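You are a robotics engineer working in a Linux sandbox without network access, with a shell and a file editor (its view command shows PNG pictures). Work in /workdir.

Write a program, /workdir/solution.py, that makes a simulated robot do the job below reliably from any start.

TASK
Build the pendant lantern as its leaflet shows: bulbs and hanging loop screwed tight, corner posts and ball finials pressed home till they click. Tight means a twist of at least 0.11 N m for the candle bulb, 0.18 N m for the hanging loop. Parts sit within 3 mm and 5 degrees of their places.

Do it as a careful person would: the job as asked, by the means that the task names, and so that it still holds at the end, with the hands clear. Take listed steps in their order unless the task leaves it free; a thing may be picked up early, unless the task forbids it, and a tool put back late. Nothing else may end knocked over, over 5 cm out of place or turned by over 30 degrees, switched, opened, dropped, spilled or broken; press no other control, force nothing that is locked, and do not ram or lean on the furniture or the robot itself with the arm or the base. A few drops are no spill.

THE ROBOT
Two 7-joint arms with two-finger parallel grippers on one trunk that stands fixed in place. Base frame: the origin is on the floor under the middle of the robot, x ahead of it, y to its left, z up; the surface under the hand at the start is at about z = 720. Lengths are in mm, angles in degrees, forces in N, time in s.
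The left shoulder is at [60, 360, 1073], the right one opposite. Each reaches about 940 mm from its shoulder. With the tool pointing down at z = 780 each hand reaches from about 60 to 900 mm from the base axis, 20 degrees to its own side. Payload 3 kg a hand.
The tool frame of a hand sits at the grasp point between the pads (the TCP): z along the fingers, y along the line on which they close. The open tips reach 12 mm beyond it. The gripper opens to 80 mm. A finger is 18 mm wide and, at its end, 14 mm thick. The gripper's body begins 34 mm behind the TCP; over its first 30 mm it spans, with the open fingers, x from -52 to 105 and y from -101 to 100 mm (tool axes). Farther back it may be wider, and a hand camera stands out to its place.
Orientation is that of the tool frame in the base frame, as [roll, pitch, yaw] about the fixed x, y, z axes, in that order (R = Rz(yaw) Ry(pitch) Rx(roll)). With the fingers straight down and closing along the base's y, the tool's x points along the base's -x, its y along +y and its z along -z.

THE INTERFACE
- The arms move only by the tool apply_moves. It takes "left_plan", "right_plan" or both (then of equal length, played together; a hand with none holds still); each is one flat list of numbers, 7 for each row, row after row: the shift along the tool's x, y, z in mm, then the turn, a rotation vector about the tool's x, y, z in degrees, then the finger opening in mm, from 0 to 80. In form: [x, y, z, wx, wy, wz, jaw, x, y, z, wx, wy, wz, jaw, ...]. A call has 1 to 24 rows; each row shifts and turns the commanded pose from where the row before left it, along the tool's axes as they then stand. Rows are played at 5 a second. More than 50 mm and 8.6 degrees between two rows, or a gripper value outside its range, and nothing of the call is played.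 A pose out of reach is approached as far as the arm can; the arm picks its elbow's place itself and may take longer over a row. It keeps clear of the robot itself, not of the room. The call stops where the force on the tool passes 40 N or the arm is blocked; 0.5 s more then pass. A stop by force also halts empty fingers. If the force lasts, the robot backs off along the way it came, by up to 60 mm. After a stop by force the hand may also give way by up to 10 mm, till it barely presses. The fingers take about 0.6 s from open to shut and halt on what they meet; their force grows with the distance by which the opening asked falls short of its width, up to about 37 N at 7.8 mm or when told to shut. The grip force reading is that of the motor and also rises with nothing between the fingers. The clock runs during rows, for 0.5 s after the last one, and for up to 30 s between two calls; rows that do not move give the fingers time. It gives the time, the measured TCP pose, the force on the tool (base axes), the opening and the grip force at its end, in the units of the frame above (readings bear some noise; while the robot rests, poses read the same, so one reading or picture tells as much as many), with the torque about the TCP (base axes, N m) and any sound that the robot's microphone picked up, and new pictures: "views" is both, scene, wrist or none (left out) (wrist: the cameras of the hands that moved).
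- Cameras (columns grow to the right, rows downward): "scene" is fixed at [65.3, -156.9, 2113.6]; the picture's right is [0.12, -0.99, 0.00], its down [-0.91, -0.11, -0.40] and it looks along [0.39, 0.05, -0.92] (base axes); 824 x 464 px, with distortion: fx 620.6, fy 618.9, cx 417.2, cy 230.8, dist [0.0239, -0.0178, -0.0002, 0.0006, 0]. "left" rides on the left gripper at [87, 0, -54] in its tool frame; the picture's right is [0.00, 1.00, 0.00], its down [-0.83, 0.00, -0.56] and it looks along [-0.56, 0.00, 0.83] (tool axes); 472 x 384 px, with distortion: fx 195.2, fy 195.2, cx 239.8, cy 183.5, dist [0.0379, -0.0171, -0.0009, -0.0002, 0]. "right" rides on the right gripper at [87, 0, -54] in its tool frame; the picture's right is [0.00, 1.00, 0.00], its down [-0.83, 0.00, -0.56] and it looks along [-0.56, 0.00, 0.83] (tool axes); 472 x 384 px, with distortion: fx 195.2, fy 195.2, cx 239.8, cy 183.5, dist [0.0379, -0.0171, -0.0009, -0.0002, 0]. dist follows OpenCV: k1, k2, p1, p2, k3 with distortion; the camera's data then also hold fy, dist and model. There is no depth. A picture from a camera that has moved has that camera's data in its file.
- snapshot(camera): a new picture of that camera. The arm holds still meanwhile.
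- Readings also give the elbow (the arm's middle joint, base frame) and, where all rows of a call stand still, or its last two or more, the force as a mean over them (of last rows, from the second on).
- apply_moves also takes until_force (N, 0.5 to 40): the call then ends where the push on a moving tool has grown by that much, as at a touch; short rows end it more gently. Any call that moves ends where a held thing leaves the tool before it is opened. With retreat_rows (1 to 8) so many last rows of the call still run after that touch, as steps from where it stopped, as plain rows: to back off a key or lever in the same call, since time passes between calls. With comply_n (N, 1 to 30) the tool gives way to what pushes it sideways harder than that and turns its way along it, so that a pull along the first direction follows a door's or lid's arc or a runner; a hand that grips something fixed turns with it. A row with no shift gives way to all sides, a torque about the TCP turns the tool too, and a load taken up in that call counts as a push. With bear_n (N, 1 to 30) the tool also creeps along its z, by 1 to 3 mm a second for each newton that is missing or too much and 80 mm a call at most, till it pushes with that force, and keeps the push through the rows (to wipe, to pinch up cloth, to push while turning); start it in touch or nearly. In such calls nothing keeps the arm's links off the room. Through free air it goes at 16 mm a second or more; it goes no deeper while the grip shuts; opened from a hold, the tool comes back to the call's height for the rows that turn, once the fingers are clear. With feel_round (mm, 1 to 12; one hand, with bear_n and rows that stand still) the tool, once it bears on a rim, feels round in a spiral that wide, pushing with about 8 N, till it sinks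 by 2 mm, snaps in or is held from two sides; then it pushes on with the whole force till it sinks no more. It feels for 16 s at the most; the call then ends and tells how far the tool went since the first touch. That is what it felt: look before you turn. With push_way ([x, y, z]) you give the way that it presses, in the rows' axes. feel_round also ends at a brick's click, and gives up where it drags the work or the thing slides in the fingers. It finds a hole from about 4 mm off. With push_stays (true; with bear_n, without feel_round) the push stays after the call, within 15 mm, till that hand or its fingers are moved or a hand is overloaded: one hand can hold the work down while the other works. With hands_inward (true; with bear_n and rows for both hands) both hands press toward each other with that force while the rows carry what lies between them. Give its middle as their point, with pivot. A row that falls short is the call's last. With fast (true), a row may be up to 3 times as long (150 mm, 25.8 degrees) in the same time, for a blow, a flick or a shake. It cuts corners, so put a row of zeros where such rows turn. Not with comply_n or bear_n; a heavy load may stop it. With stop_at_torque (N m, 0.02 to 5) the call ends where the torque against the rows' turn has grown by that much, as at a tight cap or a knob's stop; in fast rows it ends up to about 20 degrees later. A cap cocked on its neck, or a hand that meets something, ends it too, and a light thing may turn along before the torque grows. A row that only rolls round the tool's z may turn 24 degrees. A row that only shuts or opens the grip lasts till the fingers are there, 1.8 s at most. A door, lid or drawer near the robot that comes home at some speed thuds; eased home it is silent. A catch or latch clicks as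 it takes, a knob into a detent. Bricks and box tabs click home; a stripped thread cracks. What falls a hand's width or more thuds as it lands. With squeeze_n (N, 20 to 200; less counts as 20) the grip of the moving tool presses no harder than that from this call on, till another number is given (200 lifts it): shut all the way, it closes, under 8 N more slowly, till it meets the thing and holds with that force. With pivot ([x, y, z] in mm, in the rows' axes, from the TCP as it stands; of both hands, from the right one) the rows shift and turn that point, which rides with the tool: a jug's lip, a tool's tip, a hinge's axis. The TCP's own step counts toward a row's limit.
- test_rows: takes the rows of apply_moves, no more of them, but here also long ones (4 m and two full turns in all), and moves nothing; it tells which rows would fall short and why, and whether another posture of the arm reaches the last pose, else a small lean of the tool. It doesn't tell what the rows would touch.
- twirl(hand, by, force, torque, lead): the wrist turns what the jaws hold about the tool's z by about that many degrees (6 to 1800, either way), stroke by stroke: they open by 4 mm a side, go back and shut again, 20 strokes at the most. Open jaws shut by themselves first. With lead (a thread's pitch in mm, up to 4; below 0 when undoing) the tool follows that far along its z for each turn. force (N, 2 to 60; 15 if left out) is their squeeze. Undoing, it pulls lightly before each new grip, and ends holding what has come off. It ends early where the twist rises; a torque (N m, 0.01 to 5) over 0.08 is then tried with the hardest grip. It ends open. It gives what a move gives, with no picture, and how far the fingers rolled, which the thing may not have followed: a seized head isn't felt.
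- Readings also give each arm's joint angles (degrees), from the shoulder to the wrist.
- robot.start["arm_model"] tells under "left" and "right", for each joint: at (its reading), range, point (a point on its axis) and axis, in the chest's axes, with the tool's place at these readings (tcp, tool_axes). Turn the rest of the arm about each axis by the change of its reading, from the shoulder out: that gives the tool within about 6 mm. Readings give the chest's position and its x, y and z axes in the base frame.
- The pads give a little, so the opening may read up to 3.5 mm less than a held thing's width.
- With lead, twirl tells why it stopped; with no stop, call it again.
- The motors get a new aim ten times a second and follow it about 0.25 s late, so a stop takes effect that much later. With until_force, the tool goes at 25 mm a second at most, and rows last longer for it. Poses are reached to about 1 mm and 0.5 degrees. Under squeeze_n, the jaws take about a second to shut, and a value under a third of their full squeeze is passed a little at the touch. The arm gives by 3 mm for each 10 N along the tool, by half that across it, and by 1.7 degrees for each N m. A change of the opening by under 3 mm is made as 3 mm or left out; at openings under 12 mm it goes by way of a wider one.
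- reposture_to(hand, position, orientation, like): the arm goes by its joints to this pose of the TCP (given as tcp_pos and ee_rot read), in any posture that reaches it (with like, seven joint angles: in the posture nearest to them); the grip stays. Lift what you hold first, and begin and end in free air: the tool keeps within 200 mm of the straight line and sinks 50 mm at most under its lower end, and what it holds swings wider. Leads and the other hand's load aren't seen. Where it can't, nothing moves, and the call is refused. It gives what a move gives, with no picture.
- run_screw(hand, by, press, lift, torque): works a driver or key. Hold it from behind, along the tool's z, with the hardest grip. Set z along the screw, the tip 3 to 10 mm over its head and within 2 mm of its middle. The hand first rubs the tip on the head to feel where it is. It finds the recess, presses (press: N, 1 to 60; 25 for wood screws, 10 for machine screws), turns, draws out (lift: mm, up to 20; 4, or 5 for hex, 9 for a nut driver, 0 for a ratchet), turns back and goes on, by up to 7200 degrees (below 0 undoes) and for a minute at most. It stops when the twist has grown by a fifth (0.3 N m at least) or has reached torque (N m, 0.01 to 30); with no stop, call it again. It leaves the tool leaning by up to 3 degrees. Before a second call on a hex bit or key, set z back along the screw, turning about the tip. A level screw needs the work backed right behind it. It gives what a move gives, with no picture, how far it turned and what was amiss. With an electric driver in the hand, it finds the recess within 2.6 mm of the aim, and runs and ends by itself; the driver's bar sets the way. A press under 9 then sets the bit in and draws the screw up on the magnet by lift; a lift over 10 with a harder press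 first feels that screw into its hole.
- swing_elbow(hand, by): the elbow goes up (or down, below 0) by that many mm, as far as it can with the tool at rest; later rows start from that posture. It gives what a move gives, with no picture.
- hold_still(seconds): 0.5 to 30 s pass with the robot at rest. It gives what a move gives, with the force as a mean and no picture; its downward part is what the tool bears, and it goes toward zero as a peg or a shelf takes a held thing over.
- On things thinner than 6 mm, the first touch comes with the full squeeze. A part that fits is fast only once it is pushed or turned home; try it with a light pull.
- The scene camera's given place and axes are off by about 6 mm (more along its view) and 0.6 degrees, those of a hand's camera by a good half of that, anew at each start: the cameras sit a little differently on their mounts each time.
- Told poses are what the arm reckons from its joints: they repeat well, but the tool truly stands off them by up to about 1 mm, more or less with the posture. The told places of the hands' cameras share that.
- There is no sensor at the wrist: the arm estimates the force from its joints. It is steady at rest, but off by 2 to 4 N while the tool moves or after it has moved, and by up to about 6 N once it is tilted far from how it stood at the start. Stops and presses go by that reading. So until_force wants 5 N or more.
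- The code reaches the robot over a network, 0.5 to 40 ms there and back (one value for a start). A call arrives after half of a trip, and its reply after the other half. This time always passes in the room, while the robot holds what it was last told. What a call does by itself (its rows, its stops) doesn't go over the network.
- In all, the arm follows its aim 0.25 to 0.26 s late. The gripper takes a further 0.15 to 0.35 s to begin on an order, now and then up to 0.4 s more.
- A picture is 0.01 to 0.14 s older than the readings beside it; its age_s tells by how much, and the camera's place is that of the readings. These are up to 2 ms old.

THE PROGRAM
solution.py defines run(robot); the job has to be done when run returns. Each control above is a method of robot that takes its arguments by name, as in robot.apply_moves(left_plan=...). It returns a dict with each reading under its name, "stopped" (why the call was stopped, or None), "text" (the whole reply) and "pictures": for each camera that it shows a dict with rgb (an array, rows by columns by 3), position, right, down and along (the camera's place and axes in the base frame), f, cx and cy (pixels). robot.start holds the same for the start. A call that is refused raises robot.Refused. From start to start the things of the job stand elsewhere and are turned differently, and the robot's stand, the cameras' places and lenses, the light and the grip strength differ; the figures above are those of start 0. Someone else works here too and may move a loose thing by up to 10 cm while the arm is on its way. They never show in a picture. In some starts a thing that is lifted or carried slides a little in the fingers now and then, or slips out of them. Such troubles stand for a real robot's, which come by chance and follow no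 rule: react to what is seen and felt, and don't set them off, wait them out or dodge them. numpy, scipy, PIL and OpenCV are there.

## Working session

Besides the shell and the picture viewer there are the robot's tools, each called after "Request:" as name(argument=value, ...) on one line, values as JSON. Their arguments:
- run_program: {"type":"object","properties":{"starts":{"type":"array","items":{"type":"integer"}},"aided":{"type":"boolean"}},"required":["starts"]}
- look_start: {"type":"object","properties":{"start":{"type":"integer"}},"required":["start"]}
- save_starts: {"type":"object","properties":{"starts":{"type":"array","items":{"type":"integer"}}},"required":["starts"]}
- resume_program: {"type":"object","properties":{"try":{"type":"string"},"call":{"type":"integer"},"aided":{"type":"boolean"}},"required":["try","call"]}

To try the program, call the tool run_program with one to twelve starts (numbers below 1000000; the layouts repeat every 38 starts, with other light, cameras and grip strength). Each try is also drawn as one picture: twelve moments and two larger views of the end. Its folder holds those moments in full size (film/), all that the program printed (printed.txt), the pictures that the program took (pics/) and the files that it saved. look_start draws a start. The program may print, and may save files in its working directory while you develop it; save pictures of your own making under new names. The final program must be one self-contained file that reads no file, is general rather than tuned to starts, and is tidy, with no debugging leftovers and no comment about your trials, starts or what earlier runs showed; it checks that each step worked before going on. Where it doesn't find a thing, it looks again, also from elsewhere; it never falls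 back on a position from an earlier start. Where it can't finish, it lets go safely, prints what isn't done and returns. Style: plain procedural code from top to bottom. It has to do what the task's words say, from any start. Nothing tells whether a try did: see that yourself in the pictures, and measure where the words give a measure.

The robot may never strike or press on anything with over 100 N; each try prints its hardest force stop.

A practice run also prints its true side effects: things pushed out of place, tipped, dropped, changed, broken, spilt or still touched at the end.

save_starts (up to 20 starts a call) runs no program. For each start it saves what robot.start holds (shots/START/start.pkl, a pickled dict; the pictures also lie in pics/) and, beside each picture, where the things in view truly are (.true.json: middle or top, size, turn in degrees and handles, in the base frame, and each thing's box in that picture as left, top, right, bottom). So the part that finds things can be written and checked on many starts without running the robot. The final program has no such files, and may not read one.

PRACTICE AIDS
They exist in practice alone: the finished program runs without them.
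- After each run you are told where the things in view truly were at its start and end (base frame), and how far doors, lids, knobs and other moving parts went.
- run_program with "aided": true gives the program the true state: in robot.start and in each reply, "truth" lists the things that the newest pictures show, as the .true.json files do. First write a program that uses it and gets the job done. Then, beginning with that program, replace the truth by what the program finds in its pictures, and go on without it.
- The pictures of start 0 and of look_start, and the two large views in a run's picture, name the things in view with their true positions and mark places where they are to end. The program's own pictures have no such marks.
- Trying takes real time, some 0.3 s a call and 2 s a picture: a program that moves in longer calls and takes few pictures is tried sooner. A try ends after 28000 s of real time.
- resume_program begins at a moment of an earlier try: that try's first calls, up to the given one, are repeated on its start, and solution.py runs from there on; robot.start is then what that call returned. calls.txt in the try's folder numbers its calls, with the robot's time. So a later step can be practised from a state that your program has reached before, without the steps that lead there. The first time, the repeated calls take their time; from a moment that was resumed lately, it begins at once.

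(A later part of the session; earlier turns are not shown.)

```bash
cd /workdir && cat src/s4_vision.py src/s5_arm.py
```

```text
# ---------------------------------------------------------------- pictures

EYES = {}  # each hand camera's pose in its tool frame


def ramp(value, start, end):
    return np.clip((value - start) / (end - start), 0, 1)


def colour_shares(rgb):
    """How much each pixel looks brass, black, white, wooden and table green.

    Hues are taken relative to the table's, which is found by comparing with the grey gripper.
    """
    logs = np.log(cv2.GaussianBlur(rgb, (0, 0), 0.7) + 6)
    light = logs[..., 1]
    red, blue = logs[..., 0] - light, logs[..., 2] - light
    grey_red, grey_blue = np.median(red[-12:]), np.median(blue[-12:])
    table = (red < grey_red - 0.05) & (blue < grey_blue - 0.04)
    if table.mean() > 0.03:
        red, blue, light = (a - np.median(a[table]) for a in (red, blue, light))
    else:
        red, blue, light = red - grey_red + 0.11, blue - grey_blue + 0.12, light - np.median(light)
    warm = ramp(red - 0.5 * blue, 0.18, 0.34)
    yellow = ramp(-blue - 0.7 * red, -0.04, 0.04)
    green = ramp(red, 0.085, 0.04) * ramp(blue, 0.17, 0.09) * (1 - warm)
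    dark = ramp(light, -0.35, -0.65)
    plain = np.clip(1 - warm - green, 0, 1)
    return np.dstack([warm * yellow, plain * dark, plain * (1 - dark), warm * (1 - yellow),
                      green]).astype(np.float32)


def make_view(picture, hand, tool, jaw):
    rgb = picture["rgb"].astype(np.float32)
    if hand not in EYES:
        told = shift(*picture["position"])
        axes = np.column_stack([picture["right"], picture["down"], picture["along"]])
        told[:3, :3] = Rotation.from_matrix(axes).as_matrix()
        EYES[hand] = inverse(tool) @ told
    red, green, blue = cv2.split(rgb)
    return {"hand": hand, "tool": tool, "jaw": jaw, "colours": colour_shares(rgb),
            "tones": np.dstack([0.3 * red + 0.6 * green + 0.1 * blue, 2.5 * (red - green), blue - green]),
            "focal": np.array([picture["f"], picture.get("fy", picture["f"])]),
            "centre": np.array([picture["cx"], picture["cy"]]),
            "dist": np.array(picture.get("dist", np.zeros(5)), float)}


def camera(view):
    return view["tool"] @ EYES[view["hand"]]


def project(view, points):
    """The pixels of points; what lies beside or behind the camera lands outside the picture."""
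    local = carry(inverse(camera(view)), points)
    flat = local[..., :2] / np.maximum(local[..., 2:], 1.0)
    x, y = np.clip(flat[..., 0], -1.5, 1.5), np.clip(flat[..., 1], -1.5, 1.5)
    k1, k2, p1, p2, k3 = view["dist"]
    r2 = np.minimum(x * x + y * y, 2.6)
    flat = flat * (1 + r2 * (k1 + r2 * (k2 + r2 * k3)))[..., None]
    flat[..., 0] += 2 * p1 * x * y + p2 * (r2 + 2 * x * x)
    flat[..., 1] += p1 * (r2 + 2 * y * y) + 2 * p2 * x * y
    return np.clip(flat, -40, 40) * view["focal"] + view["centre"]


def on_level(view, pixels, z):
    """Where the rays through pixels meet the level z."""
    flat = (np.asarray(pixels, float).reshape(-1, 1, 2) - view["centre"]) / view["focal"]
    flat = cv2.undistortPoints(flat, np.eye(3), view["dist"]).reshape(-1, 2)
    eye = camera(view)
    rays = np.column_stack([flat, np.ones(len(flat))]) @ eye[:3, :3].T
    return eye[:3, 3] + rays * ((z - eye[2, 3]) / np.minimum(rays[:, 2:], -1e-3))


def sample(image, pixels):
    grid = np.asarray(pixels, np.float32).reshape(len(pixels), -1, 2)
    values = cv2.remap(image, grid, None, cv2.INTER_LINEAR, borderMode=cv2.BORDER_REPLICATE)
    return values.reshape(*np.shape(pixels)[:-1], *image.shape[2:])


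def in_picture(view, pixels, border=5):
    rows, columns = view["colours"].shape[:2]
    return ((pixels > border) & (pixels < (columns - 1 - border, rows - 1 - border))).all(-1)


def in_sight(view, points, others, grow=2.0):
    """Which points the picture shows, with these (shape, pose) pairs and the hand in the way."""
    seen = in_picture(view, project(view, points))
    for form, pose in others + gripper_at(view["tool"], view["jaw"]):
        if seen.any():
            seen[seen] = ~hidden_by(form, pose, points[seen], camera(view)[:3, 3], grow)
    return seen


def paint(view, form, pose, colour=None):
    """The shape's silhouette, or that of its solids of one colour."""
    mask = np.zeros(view["colours"].shape[:2], np.uint8)
    eye = camera(view)
    for solid in form["solids"]:
        corners = carry(pose, solid["corners"])
        if colour in (None, solid["colour"]) and ((corners - eye[:3, 3]) @ eye[:3, 2]).max() > 5:
            pixels = np.round(project(view, corners) * 16).astype(np.int32)
            cv2.fillConvexPoly(mask, cv2.convexHull(pixels), 1, shift=4)
    return mask


# ---------------------------------------------------------------- fitting shapes to edges

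def edge_points(view, form, pose, others):
    """The shape's edges that show against another colour: points, outward normals, sorts, colours."""
    eye = carry(inverse(pose), camera(view)[:3, 3])
    point, tangent, first, second = (form["creases"][:, i:i + 3] for i in (0, 3, 6, 9))
    sort, sight = form["creases"][:, 12], unit(eye - point)
    front, back = (first * sight).sum(1), (second * sight).sum(1)
    normal = unit(np.cross(tangent, sight))
    outward = np.where(sort[:, None] == HOLE, second, first + second)
    normal *= np.sign((normal * outward).sum(1))[:, None]
    shown = np.where(sort == HOLE, front > 0.3, front * back < 0)
    shown &= np.abs((tangent * sight).sum(1)) < 0.96
    rows = [np.column_stack([point, normal, form["creases"][:, 12:]])[shown]]

    centre, axis, radius, slope, colour = np.split(form["limbs"], [3, 6, 7, 8], axis=1)
    height = ((eye - centre) * axis).sum(1, keepdims=True)
    toward = eye - centre - height * axis
    cosine = (radius + slope * height) / np.maximum(np.linalg.norm(toward, axis=1, keepdims=True), 1e-6)
    sine = np.sqrt(np.maximum(1 - cosine ** 2, 0))
    for side in (-1, 1):
        way = cosine * unit(toward) + side * sine * np.cross(axis, unit(toward))
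        rows.append(np.column_stack([centre + radius * way, unit(way - slope * axis),
                                     np.full(len(way), OUTLINE), colour])[sine[:, 0] > 0.25])

    rows = np.vstack(rows)
    points, normals = carry(pose, rows[:, :3]), rows[:, 3:6] @ pose[:3, :3].T
    keep = in_sight(view, points, others) & ~hidden_by(form, pose, points, camera(view)[:3, 3], -0.4)
    if keep.any():
        pixels, ways, _ = across_edges(view, points, normals)
        for colour in np.unique(rows[keep, 7]):
            backed = sample(paint(view, form, pose, colour), pixels + 2.5 * ways) > 0
            keep &= ~(backed & (rows[:, 7] == colour) & (rows[:, 6] == OUTLINE))
    return rows[keep]


def across_edges(view, points, normals):
    """Each edge point's pixel, its outward way in the picture and the pixels per mm that way."""
    pixels = project(view, points)
    along = unit(project(view, points + 0.2 * np.cross(normals, unit(points - camera(view)[:3, 3]))) - pixels)
    ways = along[:, ::-1] * (1, -1)
    gains = ((project(view, points + 0.2 * normals) - pixels) * ways).sum(1) / 0.2
    return pixels, ways * np.sign(gains)[:, None], np.abs(gains)


def find_edges(view, pixels, ways, sorts, colours, reach):
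    """How many pixels outward each edge truly lies, and how clear it is (0 to 1)."""
    steps = np.arange(-reach - 3, reach + 3.01, 0.5)
    line = pixels[:, None] + steps[:, None] * ways[:, None]
    beside = 0.7 * ways[:, None, ::-1] * (1, -1)
    tones = (sample(view["tones"], line + beside) + sample(view["tones"], line - beside)) / 2
    shares = sample(view["colours"], line)
    every = np.arange(len(pixels))
    own = shares[every, :, colours.astype(int)]
    own += (colours == BRASS)[:, None] * shares[..., WOOD] * 0.5 + (colours == WOOD)[:, None] * shares[..., BRASS]
    own = np.where((sorts == HOLE)[:, None], np.log(tones[..., 0] + 6), own)
    drop = np.zeros_like(own)
    drop[:, 3:-3] = np.clip(own[:, :-6] - own[:, 6:], 0, 1)
    change = np.zeros_like(tones)
    change[:, 1:-1] = tones[:, 2:] - tones[:, :-2]
    change[(sorts == HOLE) | (colours == BLACK), :, 1:] *= 0.3
    steep = cv2.GaussianBlur(np.linalg.norm(change, axis=2), (3, 1), 0)
    merit = np.sqrt(steep) * drop * np.exp(-0.5 * (steps / reach) ** 2) * (np.abs(steps) <= reach)
    best = merit.argmax(1).clip(4, len(steps) - 5)
    clear = ramp(drop[every, best], 0.1, 0.4)
    for _ in range(2):
        best += np.stack([steep[every, best + i] for i in (-1, 0, 1)]).argmax(0) - 1
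    before, peak, after = (steep[every, best + i] for i in (-1, 0, 1))
    fine = np.clip(0.5 * (after - before) / np.maximum(2 * peak - before - after, 1e-3), -1, 1)
    return steps[best] + 0.5 * fine, clear * ramp(peak, 2, 10)


def nudged(pose, twist, about):
    """The pose shifted by twist[:3] and turned by twist[3:] about a point, in outer axes."""
    return shift(*(about + twist[:3])) @ turn(*twist[3:]) @ shift(*-about) @ pose


def fit(form, pose, views, leeway, others=(), reach=6.0, axes=np.eye(3), eye_leeway=None):
    """Fit a shape to the edges in some views.

    leeway is how far the pose may be off along and about the given axes. With eye_leeway, the
    camera's place on the hand is fitted too. Gives the pose and the share of edges that agree.
    """
    sigmas = np.hstack([leeway, 0.3, np.zeros(6) if eye_leeway is None else eye_leeway])
    stiffness = 1 / np.maximum(sigmas, 1e-4) ** 2
    total, agree = np.zeros(13), 0.0
    reaches = [r for r in (reach, reach, 0.7 * reach, 0.5 * reach, 0.3 * reach) if r > 2] + [2, 2, 1.5, 1.5]
    for count, span in enumerate(reaches):
        if count % 2 == 0:
            edges = [edge_points(view, form, pose, list(others)) for view in views]
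        about, slopes, gaps, clears = carry(pose, form["middle"]), [], [], []
        for view, rows in zip(views, edges):
            if len(rows) < 4:
                continue
            points, normals, eye = carry(pose, rows[:, :3]), rows[:, 3:6] @ pose[:3, :3].T, camera(view)
            pixels, ways, gains = across_edges(view, points, normals)
            gap, clear = find_edges(view, pixels, ways, rows[:, 6], rows[:, 7], np.ceil(2 * span) / 2)
            pull = normals * gains[:, None]
            slopes.append(np.column_stack([
                pull @ axes, np.radians(np.cross(points - about, pull)) @ axes, rows[:, 6] == OUTLINE,
                -pull @ eye[:3, :3], -np.radians(np.cross(points - eye[:3, 3], pull)) @ eye[:3, :3]]))
            gaps.append(gap - total[6] * (rows[:, 6] == OUTLINE))
            clears.append(clear)
        if not slopes:
            return pose, 0.0
        slopes, gaps, clears = np.vstack(slopes), np.hstack(gaps), np.hstack(clears)
        step = np.zeros(13)
        for scale in (span, 0.5 * span, 0.25 * span):
            weights = 2 * clears / (1 + ((gaps - slopes @ step) / scale) ** 2) ** 2
            step = np.linalg.solve((slopes.T * weights) @ slopes + np.diag(stiffness),
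                                   slopes.T @ (weights * gaps) - stiffness * total)
        total += step
        pose = nudged(pose, np.hstack([axes @ step[:3], axes @ step[3:6]]), about)
        if eye_leeway is not None:
            EYES[views[0]["hand"]] = EYES[views[0]["hand"]] @ shift(*step[7:10]) @ turn(*step[10:])
        agree = float(np.mean((np.abs(gaps - slopes @ step) < 0.8) & (clears > 0.2)))
    return pose, agree


# ---------------------------------------------------------------- the arms

LINK = {}  # the robot and its latest readings
ARMS = {hand: {} for hand in HANDS}  # each arm's model, commanded pose and opening, and what it holds


class Setback(Exception):
    """A step did not come off."""


def connect(robot):
    LINK.update(robot=robot, readings=robot.start)
    chest = shift(*robot.start["chest position"])
    chest[:3, :3] = np.transpose(robot.start["chest axes"])
    for hand in HANDS:
        model = robot.start["arm_model"][hand]
        tool = shift(*model["tcp"])
        tool[:3, :3] = Rotation.from_matrix(np.transpose(model["tool_axes"])).as_matrix()
        ARMS[hand].update(at=np.array(model["at"]), range=np.array(model["range"]), tool=chest @ tool,
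                          points=carry(chest, model["point"]), axes=unit(model["axis"]) @ chest[:3, :3].T,
                          aim=tool_pose(hand), rests=0, jaw=reading(hand, "grip_width"), load=None)


def reading(hand, name):
    return np.array(LINK["readings"][f"{hand}_{name}"], float)


def tool_pose(hand):
    pose = shift(*reading(hand, "tcp_pos"))
    pose[:3, :3] = Rotation.from_euler("xyz", reading(hand, "ee_rot"), degrees=True).as_matrix()
    return pose


def command(name, **arguments):
    try:
        LINK["readings"] = getattr(LINK["robot"], name)(**arguments)
    except LINK["robot"].Refused as refusal:
        raise Setback(f"{name} was refused: {refusal}") from refusal
    return LINK["readings"]


def hand_pose(place, yaw, lean=0.0, roll=0.0):
    """A tool pose. With no lean it points down and its camera looks toward yaw; lean raises the camera."""
    return shift(*place) @ turn(z=yaw) @ turn(x=roll) @ turn(y=lean + 180.0)


def hand_angles(hand, pose):
    """A tool pose's yaw, lean and roll, the yaw on the turn that suits the wrist."""
    across, along = pose[:3, 1], pose[:3, 2]
    middle = easy_yaw(hand, pose[:3, 3])
    yaw = middle + wrap(heading(across) - 90 - middle)
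    roll = np.degrees(np.arcsin(np.clip(across[2], -1, 1)))
    along = along @ (turn(z=yaw) @ turn(x=roll))[:3, :3]
    return np.array([yaw, np.degrees(np.arctan2(-along[0], -along[2])), roll])


def bearing(hand, place):
    return heading(np.asarray(place)[:2] - ARMS[hand]["points"][0, :2])


def stretch(hand, place):
    return float(np.linalg.norm(np.asarray(place)[:2] - ARMS[hand]["points"][0, :2]))


def easy_yaw(hand, place):
    """The yaw at which the last joint is in the middle of its range."""
    return bearing(hand, place) - ARMS[hand]["axes"][0, 2] * ARMS[hand]["range"][6].mean()


def arm_frames(hand, joints):
    """For rows of joint angles: the tool poses and each joint's point and axis."""
    arm = ARMS[hand]
    frames = np.tile(np.eye(4), (len(joints), 1, 1))
    points, axes = [], []
    for point, axis, change in zip(arm["points"], arm["axes"], np.radians(joints - arm["at"]).T):
        points.append(frames[:, :3, :3] @ point + frames[:, :3, 3])
        axes.append(frames[:, :3, :3] @ axis)
        cross = np.cross(np.eye(3), axis)
        step = np.tile(np.eye(4), (len(joints), 1, 1))
        step[:, :3, :3] += np.sin(change)[:, None, None] * cross + (1 - np.cos(change))[:, None, None] * (cross @ cross)
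        step[:, :3, 3] = point - step[:, :3, :3] @ point
        frames = frames @ step
    return frames @ arm["tool"], np.stack(points, 1), np.stack(axes, 1)


def postures(hand, poses):
    """Joint angles with the elbow up for these tool poses, and which of them are reached."""
    arm, poses = ARMS[hand], np.array(poses)
    side = arm["axes"][0, 2]
    low, high = (arm["range"] + [(4, -4), (4, -4), (4, -4), (32, -4), (4, -4), (5, -5), (6, -6)]).T
    joints = np.array([[side * bearing(hand, pose[:3, 3]), 35, 0, 100, 0, 45,
                        side * (bearing(hand, pose[:3, 3]) - hand_angles(hand, pose)[0])] for pose in poses])
    for count in range(30):
        tools, points, axes = arm_frames(hand, joints)
        twist = Rotation.from_matrix(poses[:, :3, :3] @ tools[:, :3, :3].transpose(0, 2, 1)).as_rotvec()
        error = np.hstack([(poses[:, :3, 3] - tools[:, :3, 3]) / 300, twist])
        effect = np.concatenate([np.cross(axes, tools[:, None, :3, 3] - points) / 300, axes], axis=2)
        wish = np.radians(-joints * (0, 0, 0.8, 0, 0.1, 0, 0) + np.clip(joints, low + 8, high - 8) - joints)
        wish *= count < 24
        left = error - np.einsum("nij,ni->nj", effect, wish)
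        weights = np.linalg.solve(effect.transpose(0, 2, 1) @ effect + 0.002 * np.eye(6), left[..., None])
        step = np.degrees(wish + (effect @ weights)[..., 0])
        joints = np.clip(joints + step / np.maximum(np.abs(step).max(1, keepdims=True) / 15, 1), low, high)
    return joints, (np.linalg.norm(error, axis=1) < 0.002) & (np.abs(joints[:, 2]) < 60)


def blend(a, b, share):
    pose = a @ turn(*(turn_between(a, b) * share))
    pose[:3, 3] += (b[:3, 3] - a[:3, 3]) * share
    return pose


def play(hand, poses, **options):
    """Play one row to each pose. Gives why it stopped, or None."""
    arm = ARMS[hand]
    for first in range(0, len(poses), 24):
        rows = []
        for pose in poses[first:first + 24]:
            rows += [*carry(inverse(arm["aim"]), pose[:3, 3]), *turn_between(arm["aim"], pose), arm["jaw"]]
            arm["aim"] = pose
        stopped = command("apply_moves", **{f"{hand}_plan": [float(v) for v in rows]}, **options)["stopped"]
        actual = tool_pose(hand)
        astray = apart(arm["aim"], actual) > 8 or np.linalg.norm(turn_between(arm["aim"], actual)) > 3
        if stopped or astray or "bear_n" in options or "comply_n" in options:
            arm.update(aim=actual, rests=0)
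        if stopped:
            return stopped
    return None


def line(a, b, speed):
    """The poses of the rows from a to b, at so many mm a row."""
    count = max(apart(a, b) / speed, np.linalg.norm(turn_between(a, b)) / min(8.0, speed), 1)
    return [blend(a, b, share) for share in np.linspace(0, 1, int(np.ceil(count)) + 1)[1:]]


def settle(hand):
    """Come to rest in free air, and learn from the reading where the commanded pose lies."""
    arm = ARMS[hand]
    play(hand, [arm["aim"]])
    arm["rests"] = min(arm["rests"] + 1, 4)
    arm["aim"] = blend(arm["aim"], tool_pose(hand), 1 / arm["rests"])


def move(hand, pose, speed=15.0):
    """A straight move through free air."""
    stopped = play(hand, line(ARMS[hand]["aim"], pose, speed))
    if stopped:
        raise Setback(stopped)


def set_jaws(hand, opening, squeeze=200):
    ARMS[hand]["jaw"] = float(np.clip(opening, 0, 80))
    play(hand, [ARMS[hand]["aim"]] * 4, squeeze_n=squeeze)
    return float(reading(hand, "grip_width"))


def look(hand):
    settle(hand)
    picture = LINK["robot"].snapshot(camera=hand)["pictures"][hand]
    return make_view(picture, hand, tool_pose(hand), float(reading(hand, "grip_width")))
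```

```bash
cd /workdir && cat src/s6_room.py devhook.py exp13.py exp.py m2.py
```

```text
# ---------------------------------------------------------------- room to move

THINGS = []  # everything of the kit: kind, pose, and seat (its pose on the base) once it is built in
ROOM = {"clutter": np.zeros((0, 3))}  # points on whatever else stands on the table
PALM_BOXES = np.array([[(-24, -103, -62), (24, 103, -34)], [(-32, -103, -150), (32, 103, -55)],
                       [(25, -7, -112), (62, 7, -78)], [(55, -7, -94), (90, 7, -62)]], float)
CAMERA_BALL = (94.0, 0.0, -63.0), 23.0


def skin(form, gap=5.0):
    """Points all over a shape's surface."""
    points = [form["corners"], form["creases"][:, :3]]
    for solid in form["solids"]:
        low, high, planes = solid["corners"].min(0), solid["corners"].max(0), solid["planes"]
        grid = np.array(list(itertools.product(*[np.linspace(a, b, int((b - a) / gap) + 2) for a, b in zip(low, high)])))
        heights = grid @ planes[:, :3].T + planes[:, 3]
        onto = grid - heights.max(1)[:, None] * planes[heights.argmax(1), :3]
        points.append(onto[np.abs(heights.max(1)) < gap / 2])
    points = np.vstack(points)
    return points[np.unique(np.round(points / (0.7 * gap)), axis=0, return_index=True)[1]]


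SKINS = {kind: skin(form) for kind, form in SHAPES.items()}


def the(kind):
    return next(thing for thing in THINGS if thing["kind"] == kind)


def besides(*left_out):
    """The things that rest somewhere, but for these."""
    left_out += tuple(ARMS[hand]["load"] for hand in HANDS)
    return [thing for thing in THINGS if not any(thing is other for other in left_out)]


def posed(things):
    return [(SHAPES[thing["kind"]], thing["pose"]) for thing in things]


def obstacles(things):
    return np.vstack([ROOM["clutter"]] + [carry(thing["pose"], SKINS[thing["kind"]]) for thing in things])


def box_distance(points, boxes):
    if len(points) == 0:
        return 99.0
    outside = np.maximum(np.maximum(boxes[:, 0] - points[:, None], points[:, None] - boxes[:, 1]), 0)
    return float(np.sqrt((outside * outside).sum(2).min()))


def hand_room(pose, jaw, points):
    """The room that the fingers, palm and camera have among these points, up to 40 mm."""
    local = carry(inverse(pose), points)
    local = local[(np.abs(local - (43, 0, -70)) < (115, 145, 122)).all(1)]
    local[:, 1] = np.abs(local[:, 1])
    fingers = np.array([[(-9, 0, -7), (9, 15, 12)], [(-10, 9, -14), (10, 22, -7)],
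                        [(-10, 13, -36), (10, 27, -14)]]) + (0, jaw / 2, 0)
    middle, radius = CAMERA_BALL
    palm_corners = [corner for low_high in PALM_BOXES[:2] for corner in itertools.product(*low_high.T)]
    body = min(box_distance(local, PALM_BOXES), np.linalg.norm(local - middle, axis=1).min(initial=99) - radius,
               carry(pose, palm_corners)[:, 2].min() - TABLE_Z, carry(pose, middle)[2] - radius - TABLE_Z)
    return min(box_distance(local, fingers), body - 1, 40.0)


def arm_balls(hand, joints):
    """Balls that cover the forearm and wrist, for rows of joint angles: centres and radii."""
    tools, points, axes = arm_frames(hand, joints)
    elbow, wrist, cross = points[:, 3], points[:, 4], axes[:, 5]
    balls = [(tools[:, :3, 3] - back * tools[:, :3, 2], radius) for back, radius in ((135, 47), (190, 52), (250, 55))]
    balls += [(wrist + side * cross, 58) for side in (-65, 0, 65)]
    balls += [(wrist + share * (elbow - wrist) + side * cross, 55) for share in (0.2, 0.4) for side in (-60, 60)]
    balls += [(wrist + share * (elbow - wrist), 85) for share in (0.6, 0.8, 1.0)]
    return np.stack([centre for centre, _ in balls], 1), np.array([radius for _, radius in balls])


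def arm_room(hand, joints, points):
    """The room that the arm has from these points, the table and the other arm, for each row."""
    centres, radii = arm_balls(hand, joints)
    other = HANDS[hand == HANDS[0]]
    (far_centres,), far_radii = arm_balls(other, reading(other, "joint angles")[None])
    far_centres = np.vstack([far_centres, carry(tool_pose(other), (0, 0, -60))])
    to_points = cKDTree(points).query(centres, distance_upper_bound=140)[0] if len(points) else np.inf
    room = (np.minimum(to_points, centres[..., 2] - TABLE_Z) - radii).min(1)
    palms = arm_frames(hand, joints)[0] @ (0, 0, -60, 1)
    centres = np.concatenate([centres, palms[:, None, :3]], 1)
    between = np.linalg.norm(centres[:, :, None] - far_centres, axis=3)
    between -= np.append(radii, 110)[:, None] + np.append(far_radii, 110)
    return np.minimum(room, between.min((1, 2)) - 10)


def within_reach(hand, poses, points):
    """Which of these tool poses the arm can take up without its links touching anything."""
    joints, reached = postures(hand, poses)
    return reached & (arm_room(hand, joints, points) > 18)


def load_room(hand, pose, points):
    load = ARMS[hand]["load"]
    if load is None:
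        return 40.0
    form, at = SHAPES[load["kind"]], pose @ load["grip"]
    near = points[np.linalg.norm(points - carry(at, form["middle"]), axis=1) < form["radius"] + 40]
    return min(distance_to(form, at, near).min(initial=40.0), carry(at, form["corners"])[:, 2].min() - TABLE_Z)


def sweep(hand, a, b, speed):
    """The poses of the rows from a to b, turning the way round that the wrist can."""
    start, end = hand_angles(hand, a), hand_angles(hand, b)
    count = int(np.ceil(max(apart(a, b) / speed, np.abs(end - start).sum() / 8.0, 1)))
    return [hand_pose(a[:3, 3] + share * (b[:3, 3] - a[:3, 3]), *(start + share * (end - start)))
            for share in np.linspace(0, 1, count + 1)[1:]]


def routes(hand, start, goal):
    """Ways from start to goal as lists of corners, the low and short ones first."""
    low, high = sorted((start[2, 3], goal[2, 3]))
    yield [goal]
    for level in [*np.arange(low, high, 40), *(high + np.array([0, 25, 50, 90, 130, 180, 240, 300]))]:
        up, over = (shift(z=max(level - pose[2, 3], 0)) @ pose for pose in (start, goal))
        middle = (up[:3, 3] + over[:3, 3]) / 2
        yaw = (hand_angles(hand, up)[0] + hand_angles(hand, over)[0]) / 2
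        way = turn(z=bearing(hand, middle))[:3, 0]
        yield [up, over, goal]
        for out in (stretch(hand, middle), 560.0, 420.0):
            yield [up, hand_pose(middle + (out - stretch(hand, middle)) * way, yaw), over, goal]


def tidy_posture(hand):
    """Bring the elbow back up where it has drifted far."""
    aim = ARMS[hand]["aim"]
    (best,), (reached,) = postures(hand, [aim])
    if reached and np.abs(best - reading(hand, "joint angles")).max() > 35:
        angles = Rotation.from_matrix(aim[:3, :3]).as_euler("xyz", degrees=True)
        try:
            command("reposture_to", hand=hand, position=aim[:3, 3].tolist(), orientation=angles.tolist(),
                    like=best.tolist())
        except Setback:
            command("swing_elbow", hand=hand, by=300)
        ARMS[hand].update(aim=tool_pose(hand), rests=0)


def travel(hand, goal):
    """Go to a pose in free air by a way that keeps the hand, its load and the arm clear."""
    arm, points = ARMS[hand], obstacles(besides())
    jaw = max(arm["jaw"], float(reading(hand, "grip_width")))

    def room(pose):
        return min(hand_room(pose, jaw, points), load_room(hand, pose, points))

    for _ in range(3):
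        start = arm["aim"]
        ends = [(pose, room(pose) - 1) for pose in (start, goal)]
        for corners in routes(hand, start, goal):
            legs = [(a, b) for a, b in zip([start] + corners, corners) if not np.allclose(a, b)] or [(start, goal)]
            if all(room(pose) >= min([16.0] + [spare + 0.15 * apart(pose, end) for end, spare in ends])
                   for a, b in legs for pose in sweep(hand, a, b, 15.0)):
                rows = [pose for a, b in legs for pose in sweep(hand, a, b, 25.0 if arm["load"] else 40.0) + [b]]
                if within_reach(hand, rows, points)[2:].all():
                    break
        else:
            raise Setback(f"there is no clear way for the {hand} hand")
        stopped = play(hand, rows)
        if stopped:
            raise Setback(stopped)
        tidy_posture(hand)
        if apart(arm["aim"], goal) < 3 and np.linalg.norm(turn_between(arm["aim"], goal)) < 1.5:
            return
    raise Setback(f"the {hand} hand fell short")


# ---- development logging
import pickle, time, traceback
np.set_printoptions(precision=1, suppress=True, linewidth=250)
LOG = []
NCALL = [0]
TRACE = open('trace.txt', 'w')
def desc(T):
    return '%s tilt %.1f dir %.0f yaw %.1f' % (T[:3, 3], angle(T[:3, 2], UP), heading(T[:3, 2]), heading(T[:3, 0]))
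def note(*a):
    print(*a, file=TRACE, flush=True)
_command = command
def command(name, **a):
    h = a.get('hand') or ('left' if 'left_plan' in a else 'right')
    NCALL[0] += 1
    try:
        r = _command(name, **a)
    except Setback as e:
        note('#%d REFUSED' % NCALL[0], e); raise
    opts = {k: v for k, v in a.items() if not k.endswith('_plan') and k not in ('hand', 'position', 'orientation', 'like')}
    extra = {k: v for k, v in r.items() if not k.startswith(('left_', 'right_', 'chest', 'left joints', 'right joints')) and k not in ('text', 'time', 'truth', 'pictures', 'stopped')}
    note('#%d t%.0f %s %s' % (NCALL[0], r['time'], h[0], name if name != 'apply_moves' else len(a[h + '_plan']) // 7), opts or '', reading(h, 'tcp_pos'), hand_angles(h, tool_pose(h)), 'F', reading(h, 'force'), 'w', r[h + '_grip_width'], r[h + '_finger_force'], 'q', reading(h, 'joint angles').round().astype(int), r['stopped'] or '', extra or '')
    return r
def look(hand):
    settle(hand)
    NCALL[0] += 1
    r = LINK["robot"].snapshot(camera=hand)
    picture = r["pictures"][hand]
    rec = dict(picture, hand=hand, tag=NCALL[0], read={k: v for k, v in LINK['readings'].items() if k not in ('pictures', 'text', 'truth')}, eyes=dict(EYES), things=[dict(t) for t in THINGS], truth=r.get('truth'), load={h: next((i for i, t in enumerate(THINGS) if t is ARMS[h]['load']), None) for h in HANDS}, who=[f.name for f in traceback.extract_stack()[-4:-1]])
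    with open('pics.pkl', 'ab') as f: pickle.dump(rec, f)
    note('#%d look %d' % (NCALL[0], len(LOG)), rec['who']); LOG.append(r.get('truth'))
    return make_view(picture, hand, tool_pose(hand), float(reading(hand, "grip_width")))
def true_near(name, p):
    ts = [t for t in (LOG[-1] or []) if name in t['name']]
    if ts:
        t = min(ts, key=lambda t: np.linalg.norm(np.array(t['centre']) - p)); return t['centre'], t['tilt'], t['yaw']
EYES.update({h:np.array(v) for h,v in {'right': [[-0.00331, -0.821754, -0.569832, 85.052218], [0.999993, -0.003671, -0.000515, 2.808465], [-0.001669, -0.56983, 0.821761, -54.748056], [0.0, 0.0, 0.0, 1.0]], 'left': [[0.004399, -0.822808, -0.568302, 83.021465], [0.99999, 0.003784, 0.002262, -0.733943], [0.000289, -0.568307, 0.822817, -50.039266], [0.0, 0.0, 0.0, 1.0]]}.items()})

def lying(p,d,t): return shift(*p)@turn(z=d)@turn(y=t)
def add(k,T): THINGS.append({'kind':k,'pose':T}); return THINGS[-1]
base=add('base',shift(533.64,-154,719.6)@turn(z=87.2))
cups=[add('cup',shift(x,y,719.6)) for x,y in((545.4,-322.9),(747,-279),(894,-219))]
sleeves=[add('sleeve',shift(x,y,719.6)) for x,y in((433,-314),(403,-160.5),(701.3,-183.7))]
bulb=add('bulb',lying((466.43,-452.74,740.61),-132,97))
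loop=add('loop',lying((580,-535.25,734.8),-72,103.6)@turn(z=90))
collar=add('collar',shift(713.75,-121.9,719.6))
roof=add('roof',shift(639.67,89.65,720)@turn(z=-62.7))
fins=[add('finial',lying((445.55,87.69,728),168,88)),add('finial',lying((457.93,29.12,728),24,88))]
posts=[add('post',shift(546.9+55.9*i,274.9+2.85*i,728)@turn(z=3)) for i in range(4)]
add('rack',shift(630.7,279.1,720)@turn(z=2.9));add('block',shift(579,-423.6,720)@turn(z=-1))
def pick(h,thing,G,width,lee=(2,2,.5,0,0,0),lift=40,squeeze=200):
    ARMS[h]['jaw']=min(80,width+20)
    travel(h,shift(*(50*unit(UP-G[:3,2])))@G)
    v=look(h);old=thing['pose']
    thing['pose'],a=fit(SHAPES[thing['kind']],old,[v],lee,posed(besides(thing)))
    note('PICK',thing['kind'],desc(old),'->',desc(thing['pose']),a)
    G=shift(*(carry(thing['pose']@inverse(old),G[:3,3])-G[:3,3])*(1,1,0))@G
    move(h,shift(z=25)@G);move(h,G,8);settle(h)
    at=tool_pose(h);w=set_jaws(h,0,squeeze)
    thing['grip']=inverse(at)@thing['pose'];ARMS[h]['load']=thing
    c=carry(thing['grip'],(0,0,carry(inverse(thing['pose']),G[:3,3])[2]));thing['grip']=shift(y=-c[1])@thing['grip']
    move(h,shift(z=lift)@G,8)
def hover(h,thing,seat,up,yaw=None,ref=None):
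    if yaw is not None:
        y0=hand_angles(h,base['pose']@seat@inverse(thing['grip']))[0];seat=seat@turn(z=yaw-y0)
    travel(h,shift(z=up)@base['pose']@seat@inverse(thing['grip']))
    v=look(h)
    old=base['pose']
    base['pose'],a=fit(SHAPES['base'],old,[v],(2,2,1,.05,.05,1),posed(besides(base))+[(SHAPES[thing['kind']],v['tool']@thing['grip'])])
    for t in THINGS:
        if 'seat' in t: t['pose']=base['pose']@t['seat']
    P,b=fit(SHAPES[thing['kind']],v['tool']@thing['grip'],[v],(.7,.4,.7,1,1,1),posed(besides()),axes=v['tool'][:3,:3])
    g=inverse(v['tool'])@P
    note('HOVER base',desc(base['pose']),a,'held moved',(g[:3,3]-thing['grip'][:3,3]),turn_between(thing['grip'],g),b,'mid',carry(P,SHAPES[thing['kind']]['middle']),'true',true_near(thing['kind'],P[:3,3]))
    thing['grip']=g
    return seat,base['pose']@seat@inverse(g)
def release(h,thing,seat,width,up=50):
    set_jaws(h,width+14);ARMS[h]['load']=None;thing['seat']=seat;thing['pose']=base['pose']@seat
    move(h,shift(z=up)@ARMS[h]['aim'],10);v=look(h)
    P,b=fit(SHAPES[thing['kind']],thing['pose'],[v],(.5,.5,4,1,1,1),posed(besides(thing)),reach=10)
    note('DONE',thing['kind'],desc(inverse(base['pose'])@P),b,'true',true_near(thing['kind'],P[:3,3]),true_near('base',P[:3,3]))
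def down(h,T,z0,z1,force=8,speed=2,**kw):
    move(h,shift(z=z0)@T,5);settle(h)
    s=play(h,line(ARMS[h]['aim'],shift(z=z1)@T,speed),until_force=force,**kw)
    note('DOWN off',tool_pose(h)[:3,3]-T[:3,3])
def run(robot):
    connect(robot);h='right'
    travel('left',hand_pose((450,470,1080),0))
    S=shift(*STEMS[1])
    pick(h,cups[0],hand_pose((545.4,-322.9,733.5),90),40)
    seat,T=hover(h,cups[0],S@shift(z=22),83,yaw=60)
    down(h,T,71,-3,speed=4);release(h,cups[0],seat,40,90)
    pick(h,sleeves[0],hand_pose((433,-314,765),0),24)
    seat,T=hover(h,sleeves[0],S@shift(z=34),70,yaw=60)
    down(h,T,59,-3,speed=4);release(h,sleeves[0],seat,24)
    pick(h,bulb,hand_pose(carry(bulb['pose'],(0,0,42)),-132,25)@shift(z=-3),32,lee=(2,2,.5,.5,.5,3))
import os,glob;os.environ["OPENBLAS_NUM_THREADS"]="1"
for f in sorted(glob.glob('/workdir/src/s*.py'))+['/workdir/devlib.py']: exec(compile(open(f).read(),f,'exec'))
class Fake:
    Refused=KeyError
    def __init__(s,n): s.start=pickle.load(open(f'/workdir/shots/{n}/start.pkl','rb'))
def truth(s):
    import json
    d={}
    for f in glob.glob(f'/workdir/shots/{s}/pics/*.true.json'):
        for t in json.load(open(f))['things']: d[(t['name'],tuple(t['centre']))]=t
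    return list(d.values())
```

```bash
cd /workdir && cat devlib.py mont.py show.py
```

```text
import pickle,time
from mont import mont
np.set_printoptions(precision=2,suppress=True,linewidth=200)
def told(r,h):
    T=shift(*r[h+'_tcp_pos']);T[:3,:3]=Rotation.from_euler('xyz',r[h+'_ee_rot'],degrees=True).as_matrix();return T
def load(path,usecam=False):
    V=[]
    for c in records(path):
        h=c['hand'];T=told(c['read'],h)
        if usecam:
            C=shift(*c['position']);C[:3,:3]=Rotation.from_matrix(np.column_stack([c['right'],c['down'],c['along']])).as_matrix()
            N=shift(86.6,0,-54.4);s,k=0.5622,0.8270;N[:3,:3]=Rotation.from_matrix(np.column_stack([[0,1,0],[-k,0,-s],[-s,0,k]])).as_matrix()
            T=C@inverse(N)
        v=make_view(c,h,T,c['read'][h+'_grip_width']);v['rgb']=c['rgb'];v['tag']=c['tag'];v['rec']=c;V.append(v)
    return V
def overlay(view,items,size=560,pad=12,others=(),gamma=.7,full=False):
    pts=[]
    for form,pose in items:
        rows=edge_points(view,form,pose,list(others))
        if len(rows)<1: continue
        px,w,g=across_edges(view,carry(pose,rows[:,:3]),rows[:,3:6]@pose[:3,:3].T)
        gap,cl=find_edges(view,px,w,rows[:,6],rows[:,7],2)
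        pts+=[(p,(0,255,0) if (abs(a)<.8 and c>.2) else (0,0,255) if c>.2 else (255,128,0)) for p,a,c in zip(px,gap,cl)]
    if pts and not full:
        A=np.array([p for p,_ in pts]);c=(A.min(0)+A.max(0))/2;r=(A.max(0)-A.min(0)).max()/2+pad
    else: c=np.array([236,192.]);r=236
    s=size/2/r;M=np.array([[s,0,size/2-c[0]*s],[0,s,size/2-c[1]*s]])
    im=cv2.warpAffine(((view['rgb'][:,:,::-1]/255.)**gamma*255).astype(np.uint8),M,(size,size),flags=cv2.INTER_CUBIC)
    for p,col in pts: cv2.circle(im,tuple(np.round((p*s+M[:,2])*4).astype(int).tolist()),4,col,-1,cv2.LINE_AA,2)
    return im
def desc(T): 
    return '%s tilt %.1f dir %.0f yaw %.1f'%(T[:3,3],angle(T[:3,2],UP),heading(T[:3,2]),heading(T[:3,0]))
def fit_dims(maker,params,free,poses,groups,leeway,eye=False,reaches=(6,6,4,4,3,2,2,1.5,1.5,1.5),prior=5):
    """poses: list of poses; groups: list of view lists; joint Gauss-Newton incl. shape params"""
    params=dict(params);poses=list(poses);n=len(free);m=len(poses)
    sig=np.hstack([np.full(n,prior),np.tile(leeway,m),[4,4,4,1,1,1] if eye else np.zeros(6)]);K=1/np.maximum(sig,1e-4)**2
    from scipy.spatial import cKDTree
    for span in reaches:
        form=maker(**params);forms=[maker(**{**params,k:params[k]+.002}) for k in free]
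        J=[];G=[];C=[]
        for j,(pose,views) in enumerate(zip(poses,groups)):
            for v in views:
                rows=edge_points(v,form,pose,[])
                if len(rows)<4: continue
                P=carry(pose,rows[:,:3]);N=rows[:,3:6]@pose[:3,:3].T;E=camera(v)
                px,w,g=across_edges(v,P,N);gap,cl=find_edges(v,px,w,rows[:,6],rows[:,7],span)
                A=np.zeros((len(P),len(sig)))
                for i,f2 in enumerate(forms):
                    r2=edge_points(v,f2,pose,[]);d,ix=cKDTree(r2[:,:6]).query(rows[:,:6])
                    A[:,i]=np.where(d<.02,((r2[ix,:3]-rows[:,:3])*rows[:,3:6]).sum(1)/.002*g,0)
                pull=N*g[:,None]
                A[:,n+6*j:n+6*j+6]=np.hstack([pull,np.radians(np.cross(P-pose[:3,3],pull))])
                A[:,-6:]=np.hstack([-pull@E[:3,:3],-np.radians(np.cross(P-E[:3,3],pull))@E[:3,:3]])
                J.append(A);G.append(gap);C.append(cl)
        J=np.vstack(J);G=np.hstack(G);C=np.hstack(C);st=np.zeros(len(sig))
        for sc in(span,span/2,span/3):
            W=2*C/(1+((G-J@st)/sc)**2)**2;H=(J.T*W)@J+np.diag(K);st=np.linalg.solve(H,J.T@(W*G))
        for i,k in enumerate(free): params[k]+=st[i]
        for j in range(m): poses[j]=nudged(poses[j],st[n+6*j:n+6*j+6],poses[j][:3,3].copy())
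        if eye: h=groups[0][0]['hand'];EYES[h]=EYES[h]@shift(*st[-6:-3])@turn(*st[-3:])
    res=(G-J@st)[C>.2];sd=np.sqrt(np.diag(np.linalg.inv(H)))
    print('med|res| %.3f agree %.2f'%(np.median(abs(res)),np.mean((abs(G-J@st)<.8)&(C>.2))),{k:'%.2f±%.2f'%(params[k],s) for k,s in zip(free,sd)})
    for p in poses: print('   ',desc(p))
    return params,poses

def records(path):
    out=[]
    with open(path,'rb') as f:
        while True:
            try: x=pickle.load(f)
            except EOFError: return out
            out+= x if isinstance(x,list) else [x]
def one(c):
    h=c['hand'];EYES.update(c.get('eyes',{}));v=make_view(c,h,told(c['read'],h),c['read'][h+'_grip_width']);v['rgb']=c['rgb'];v['rec']=c;return v
import cv2,numpy as np,sys,glob
def mont(files,out,cols=2,scale=2,rot=False,crop=None,label=True):
    ims=[]
    for f in files:
        im=cv2.imread(f) if isinstance(f,str) else f
        if crop: im=im[crop[1]:crop[3],crop[0]:crop[2]]
        if rot: im=im[::-1,::-1]
        im=cv2.resize(im,None,fx=scale,fy=scale,interpolation=cv2.INTER_CUBIC if scale>=1 else cv2.INTER_AREA)
        if label and isinstance(f,str): cv2.putText(im,f.split('/')[-1][:-4],(3,14),0,0.5,(0,255,255),1)
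        ims.append(im)
    H=max(i.shape[0] for i in ims);W=max(i.shape[1] for i in ims)
    ims=[cv2.copyMakeBorder(i,0,H-i.shape[0],0,W-i.shape[1],0) for i in ims]
    while len(ims)%cols: ims.append(np.zeros_like(ims[0]))
    cv2.imwrite(out,np.vstack([np.hstack(ims[i:i+cols]) for i in range(0,len(ims),cols)]))
import json,sys,pickle,glob
for s in sys.argv[1:]:
    d={}
    for f in glob.glob(f'shots/{s}/pics/*.true.json'):
        j=json.load(open(f))
        for t in j['things']:
            d[(t['name'],tuple(t['centre']))]=t
    st=pickle.load(open(f'shots/{s}/start.pkl','rb'))
    print('==',s,st['left_tcp_pos'],st['right_tcp_pos'],st['chest position'])
    for k in sorted(d):
        t=d[k]; print('  ',{a:b for a,b in t.items() if a!='box'})
```

```bash
cd /workdir && sed -i 's/-132,25)@shift/-132,45)@shift/' exp.py && cat src/s*.py devhook.py exp13.py exp.py > solution.py && ls start0/pics v | head -50
```

```text
start0/pics:
000_left.json
000_left.png
000_right.json
000_right.png
000_scene.json
000_scene.png

v:
a.png
b.png
m0.png
m1.png
```

View /workdir/start0/pics/000_scene.png

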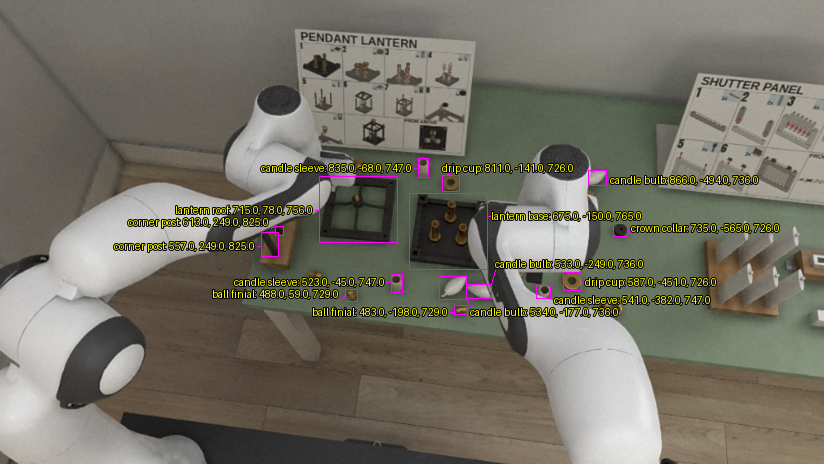

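Request:
run_program(starts=[13], aided=true)

```text
start 13: the program ran to its end; ended at 64 s after 46 calls; force stops 0; side effects: ln bulb2 is still touched; picture: runs/005_start13/film.png
truly, at the start (base frame, mm): lantern base middle [534.0, -154.0, 765.0], turned 87.0 degrees; drip cup middle [894.0, -219.0, 726.0], turned 43.0 degrees; candle sleeve middle [701.0, -183.0, 747.0], turned 119.0 degrees; drip cup middle [546.0, -322.0, 726.0], turned 114.0 degrees; candle sleeve middle [403.0, -160.0, 747.0], turned 94.0 degrees; drip cup middle [747.0, -279.0, 726.0], turned -48.0 degrees; candle sleeve middle [433.0, -314.0, 747.0], turned 83.0 degrees; lantern roof middle [639.0, 89.0, 756.0], turned -63.0 degrees; crown collar middle [714.0, -122.0, 726.0], turned 58.0 degrees; candle bulb middle [747.0, -450.0, 736.0], turned -144.0 degrees; candle bulb middle [400.0, -238.0, 736.0], turned -122.0 degrees; candle bulb middle [440.0, -482.0, 736.0], turned 155.0 degrees; corner post middle [547.0, 274.0, 825.0], turned -87.0 degrees; ball finial middle [431.0, 90.0, 729.0], turned -100.0 degrees; corner post middle [603.0, 277.0, 825.0], turned -87.0 degrees; ball finial middle [470.0, 34.0, 729.0], turned 123.0 degrees
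truly, at the end (base frame, mm): lantern base middle [534.0, -154.0, 765.0], turned 87.0 degrees; drip cup middle [894.0, -219.0, 726.0], turned 43.0 degrees; candle sleeve middle [701.0, -183.0, 747.0], turned 119.0 degrees; drip cup middle [455.0, -354.0, 726.0], turned 114.0 degrees; candle sleeve middle [403.0, -160.0, 747.0], turned 94.0 degrees; drip cup middle [747.0, -279.0, 726.0], turned -48.0 degrees; candle sleeve middle [550.0, -187.0, 769.0], turned 144.0 degrees; lantern roof middle [639.0, 89.0, 756.0], turned -63.0 degrees; crown collar middle [714.0, -122.0, 726.0], turned 58.0 degrees; candle bulb middle [747.0, -450.0, 736.0], turned -144.0 degrees; candle bulb middle [400.0, -238.0, 736.0], turned -122.0 degrees; candle bulb middle [440.0, -482.0, 776.0], turned 154.0 degrees; corner post middle [547.0, 274.0, 825.0], turned -87.0 degrees; ball finial middle [431.0, 90.0, 729.0], turned -100.0 degrees; corner post middle [603.0, 277.0, 825.0], turned -87.0 degrees; ball finial middle [470.0, 34.0, 729.0], turned 123.0 degrees
```

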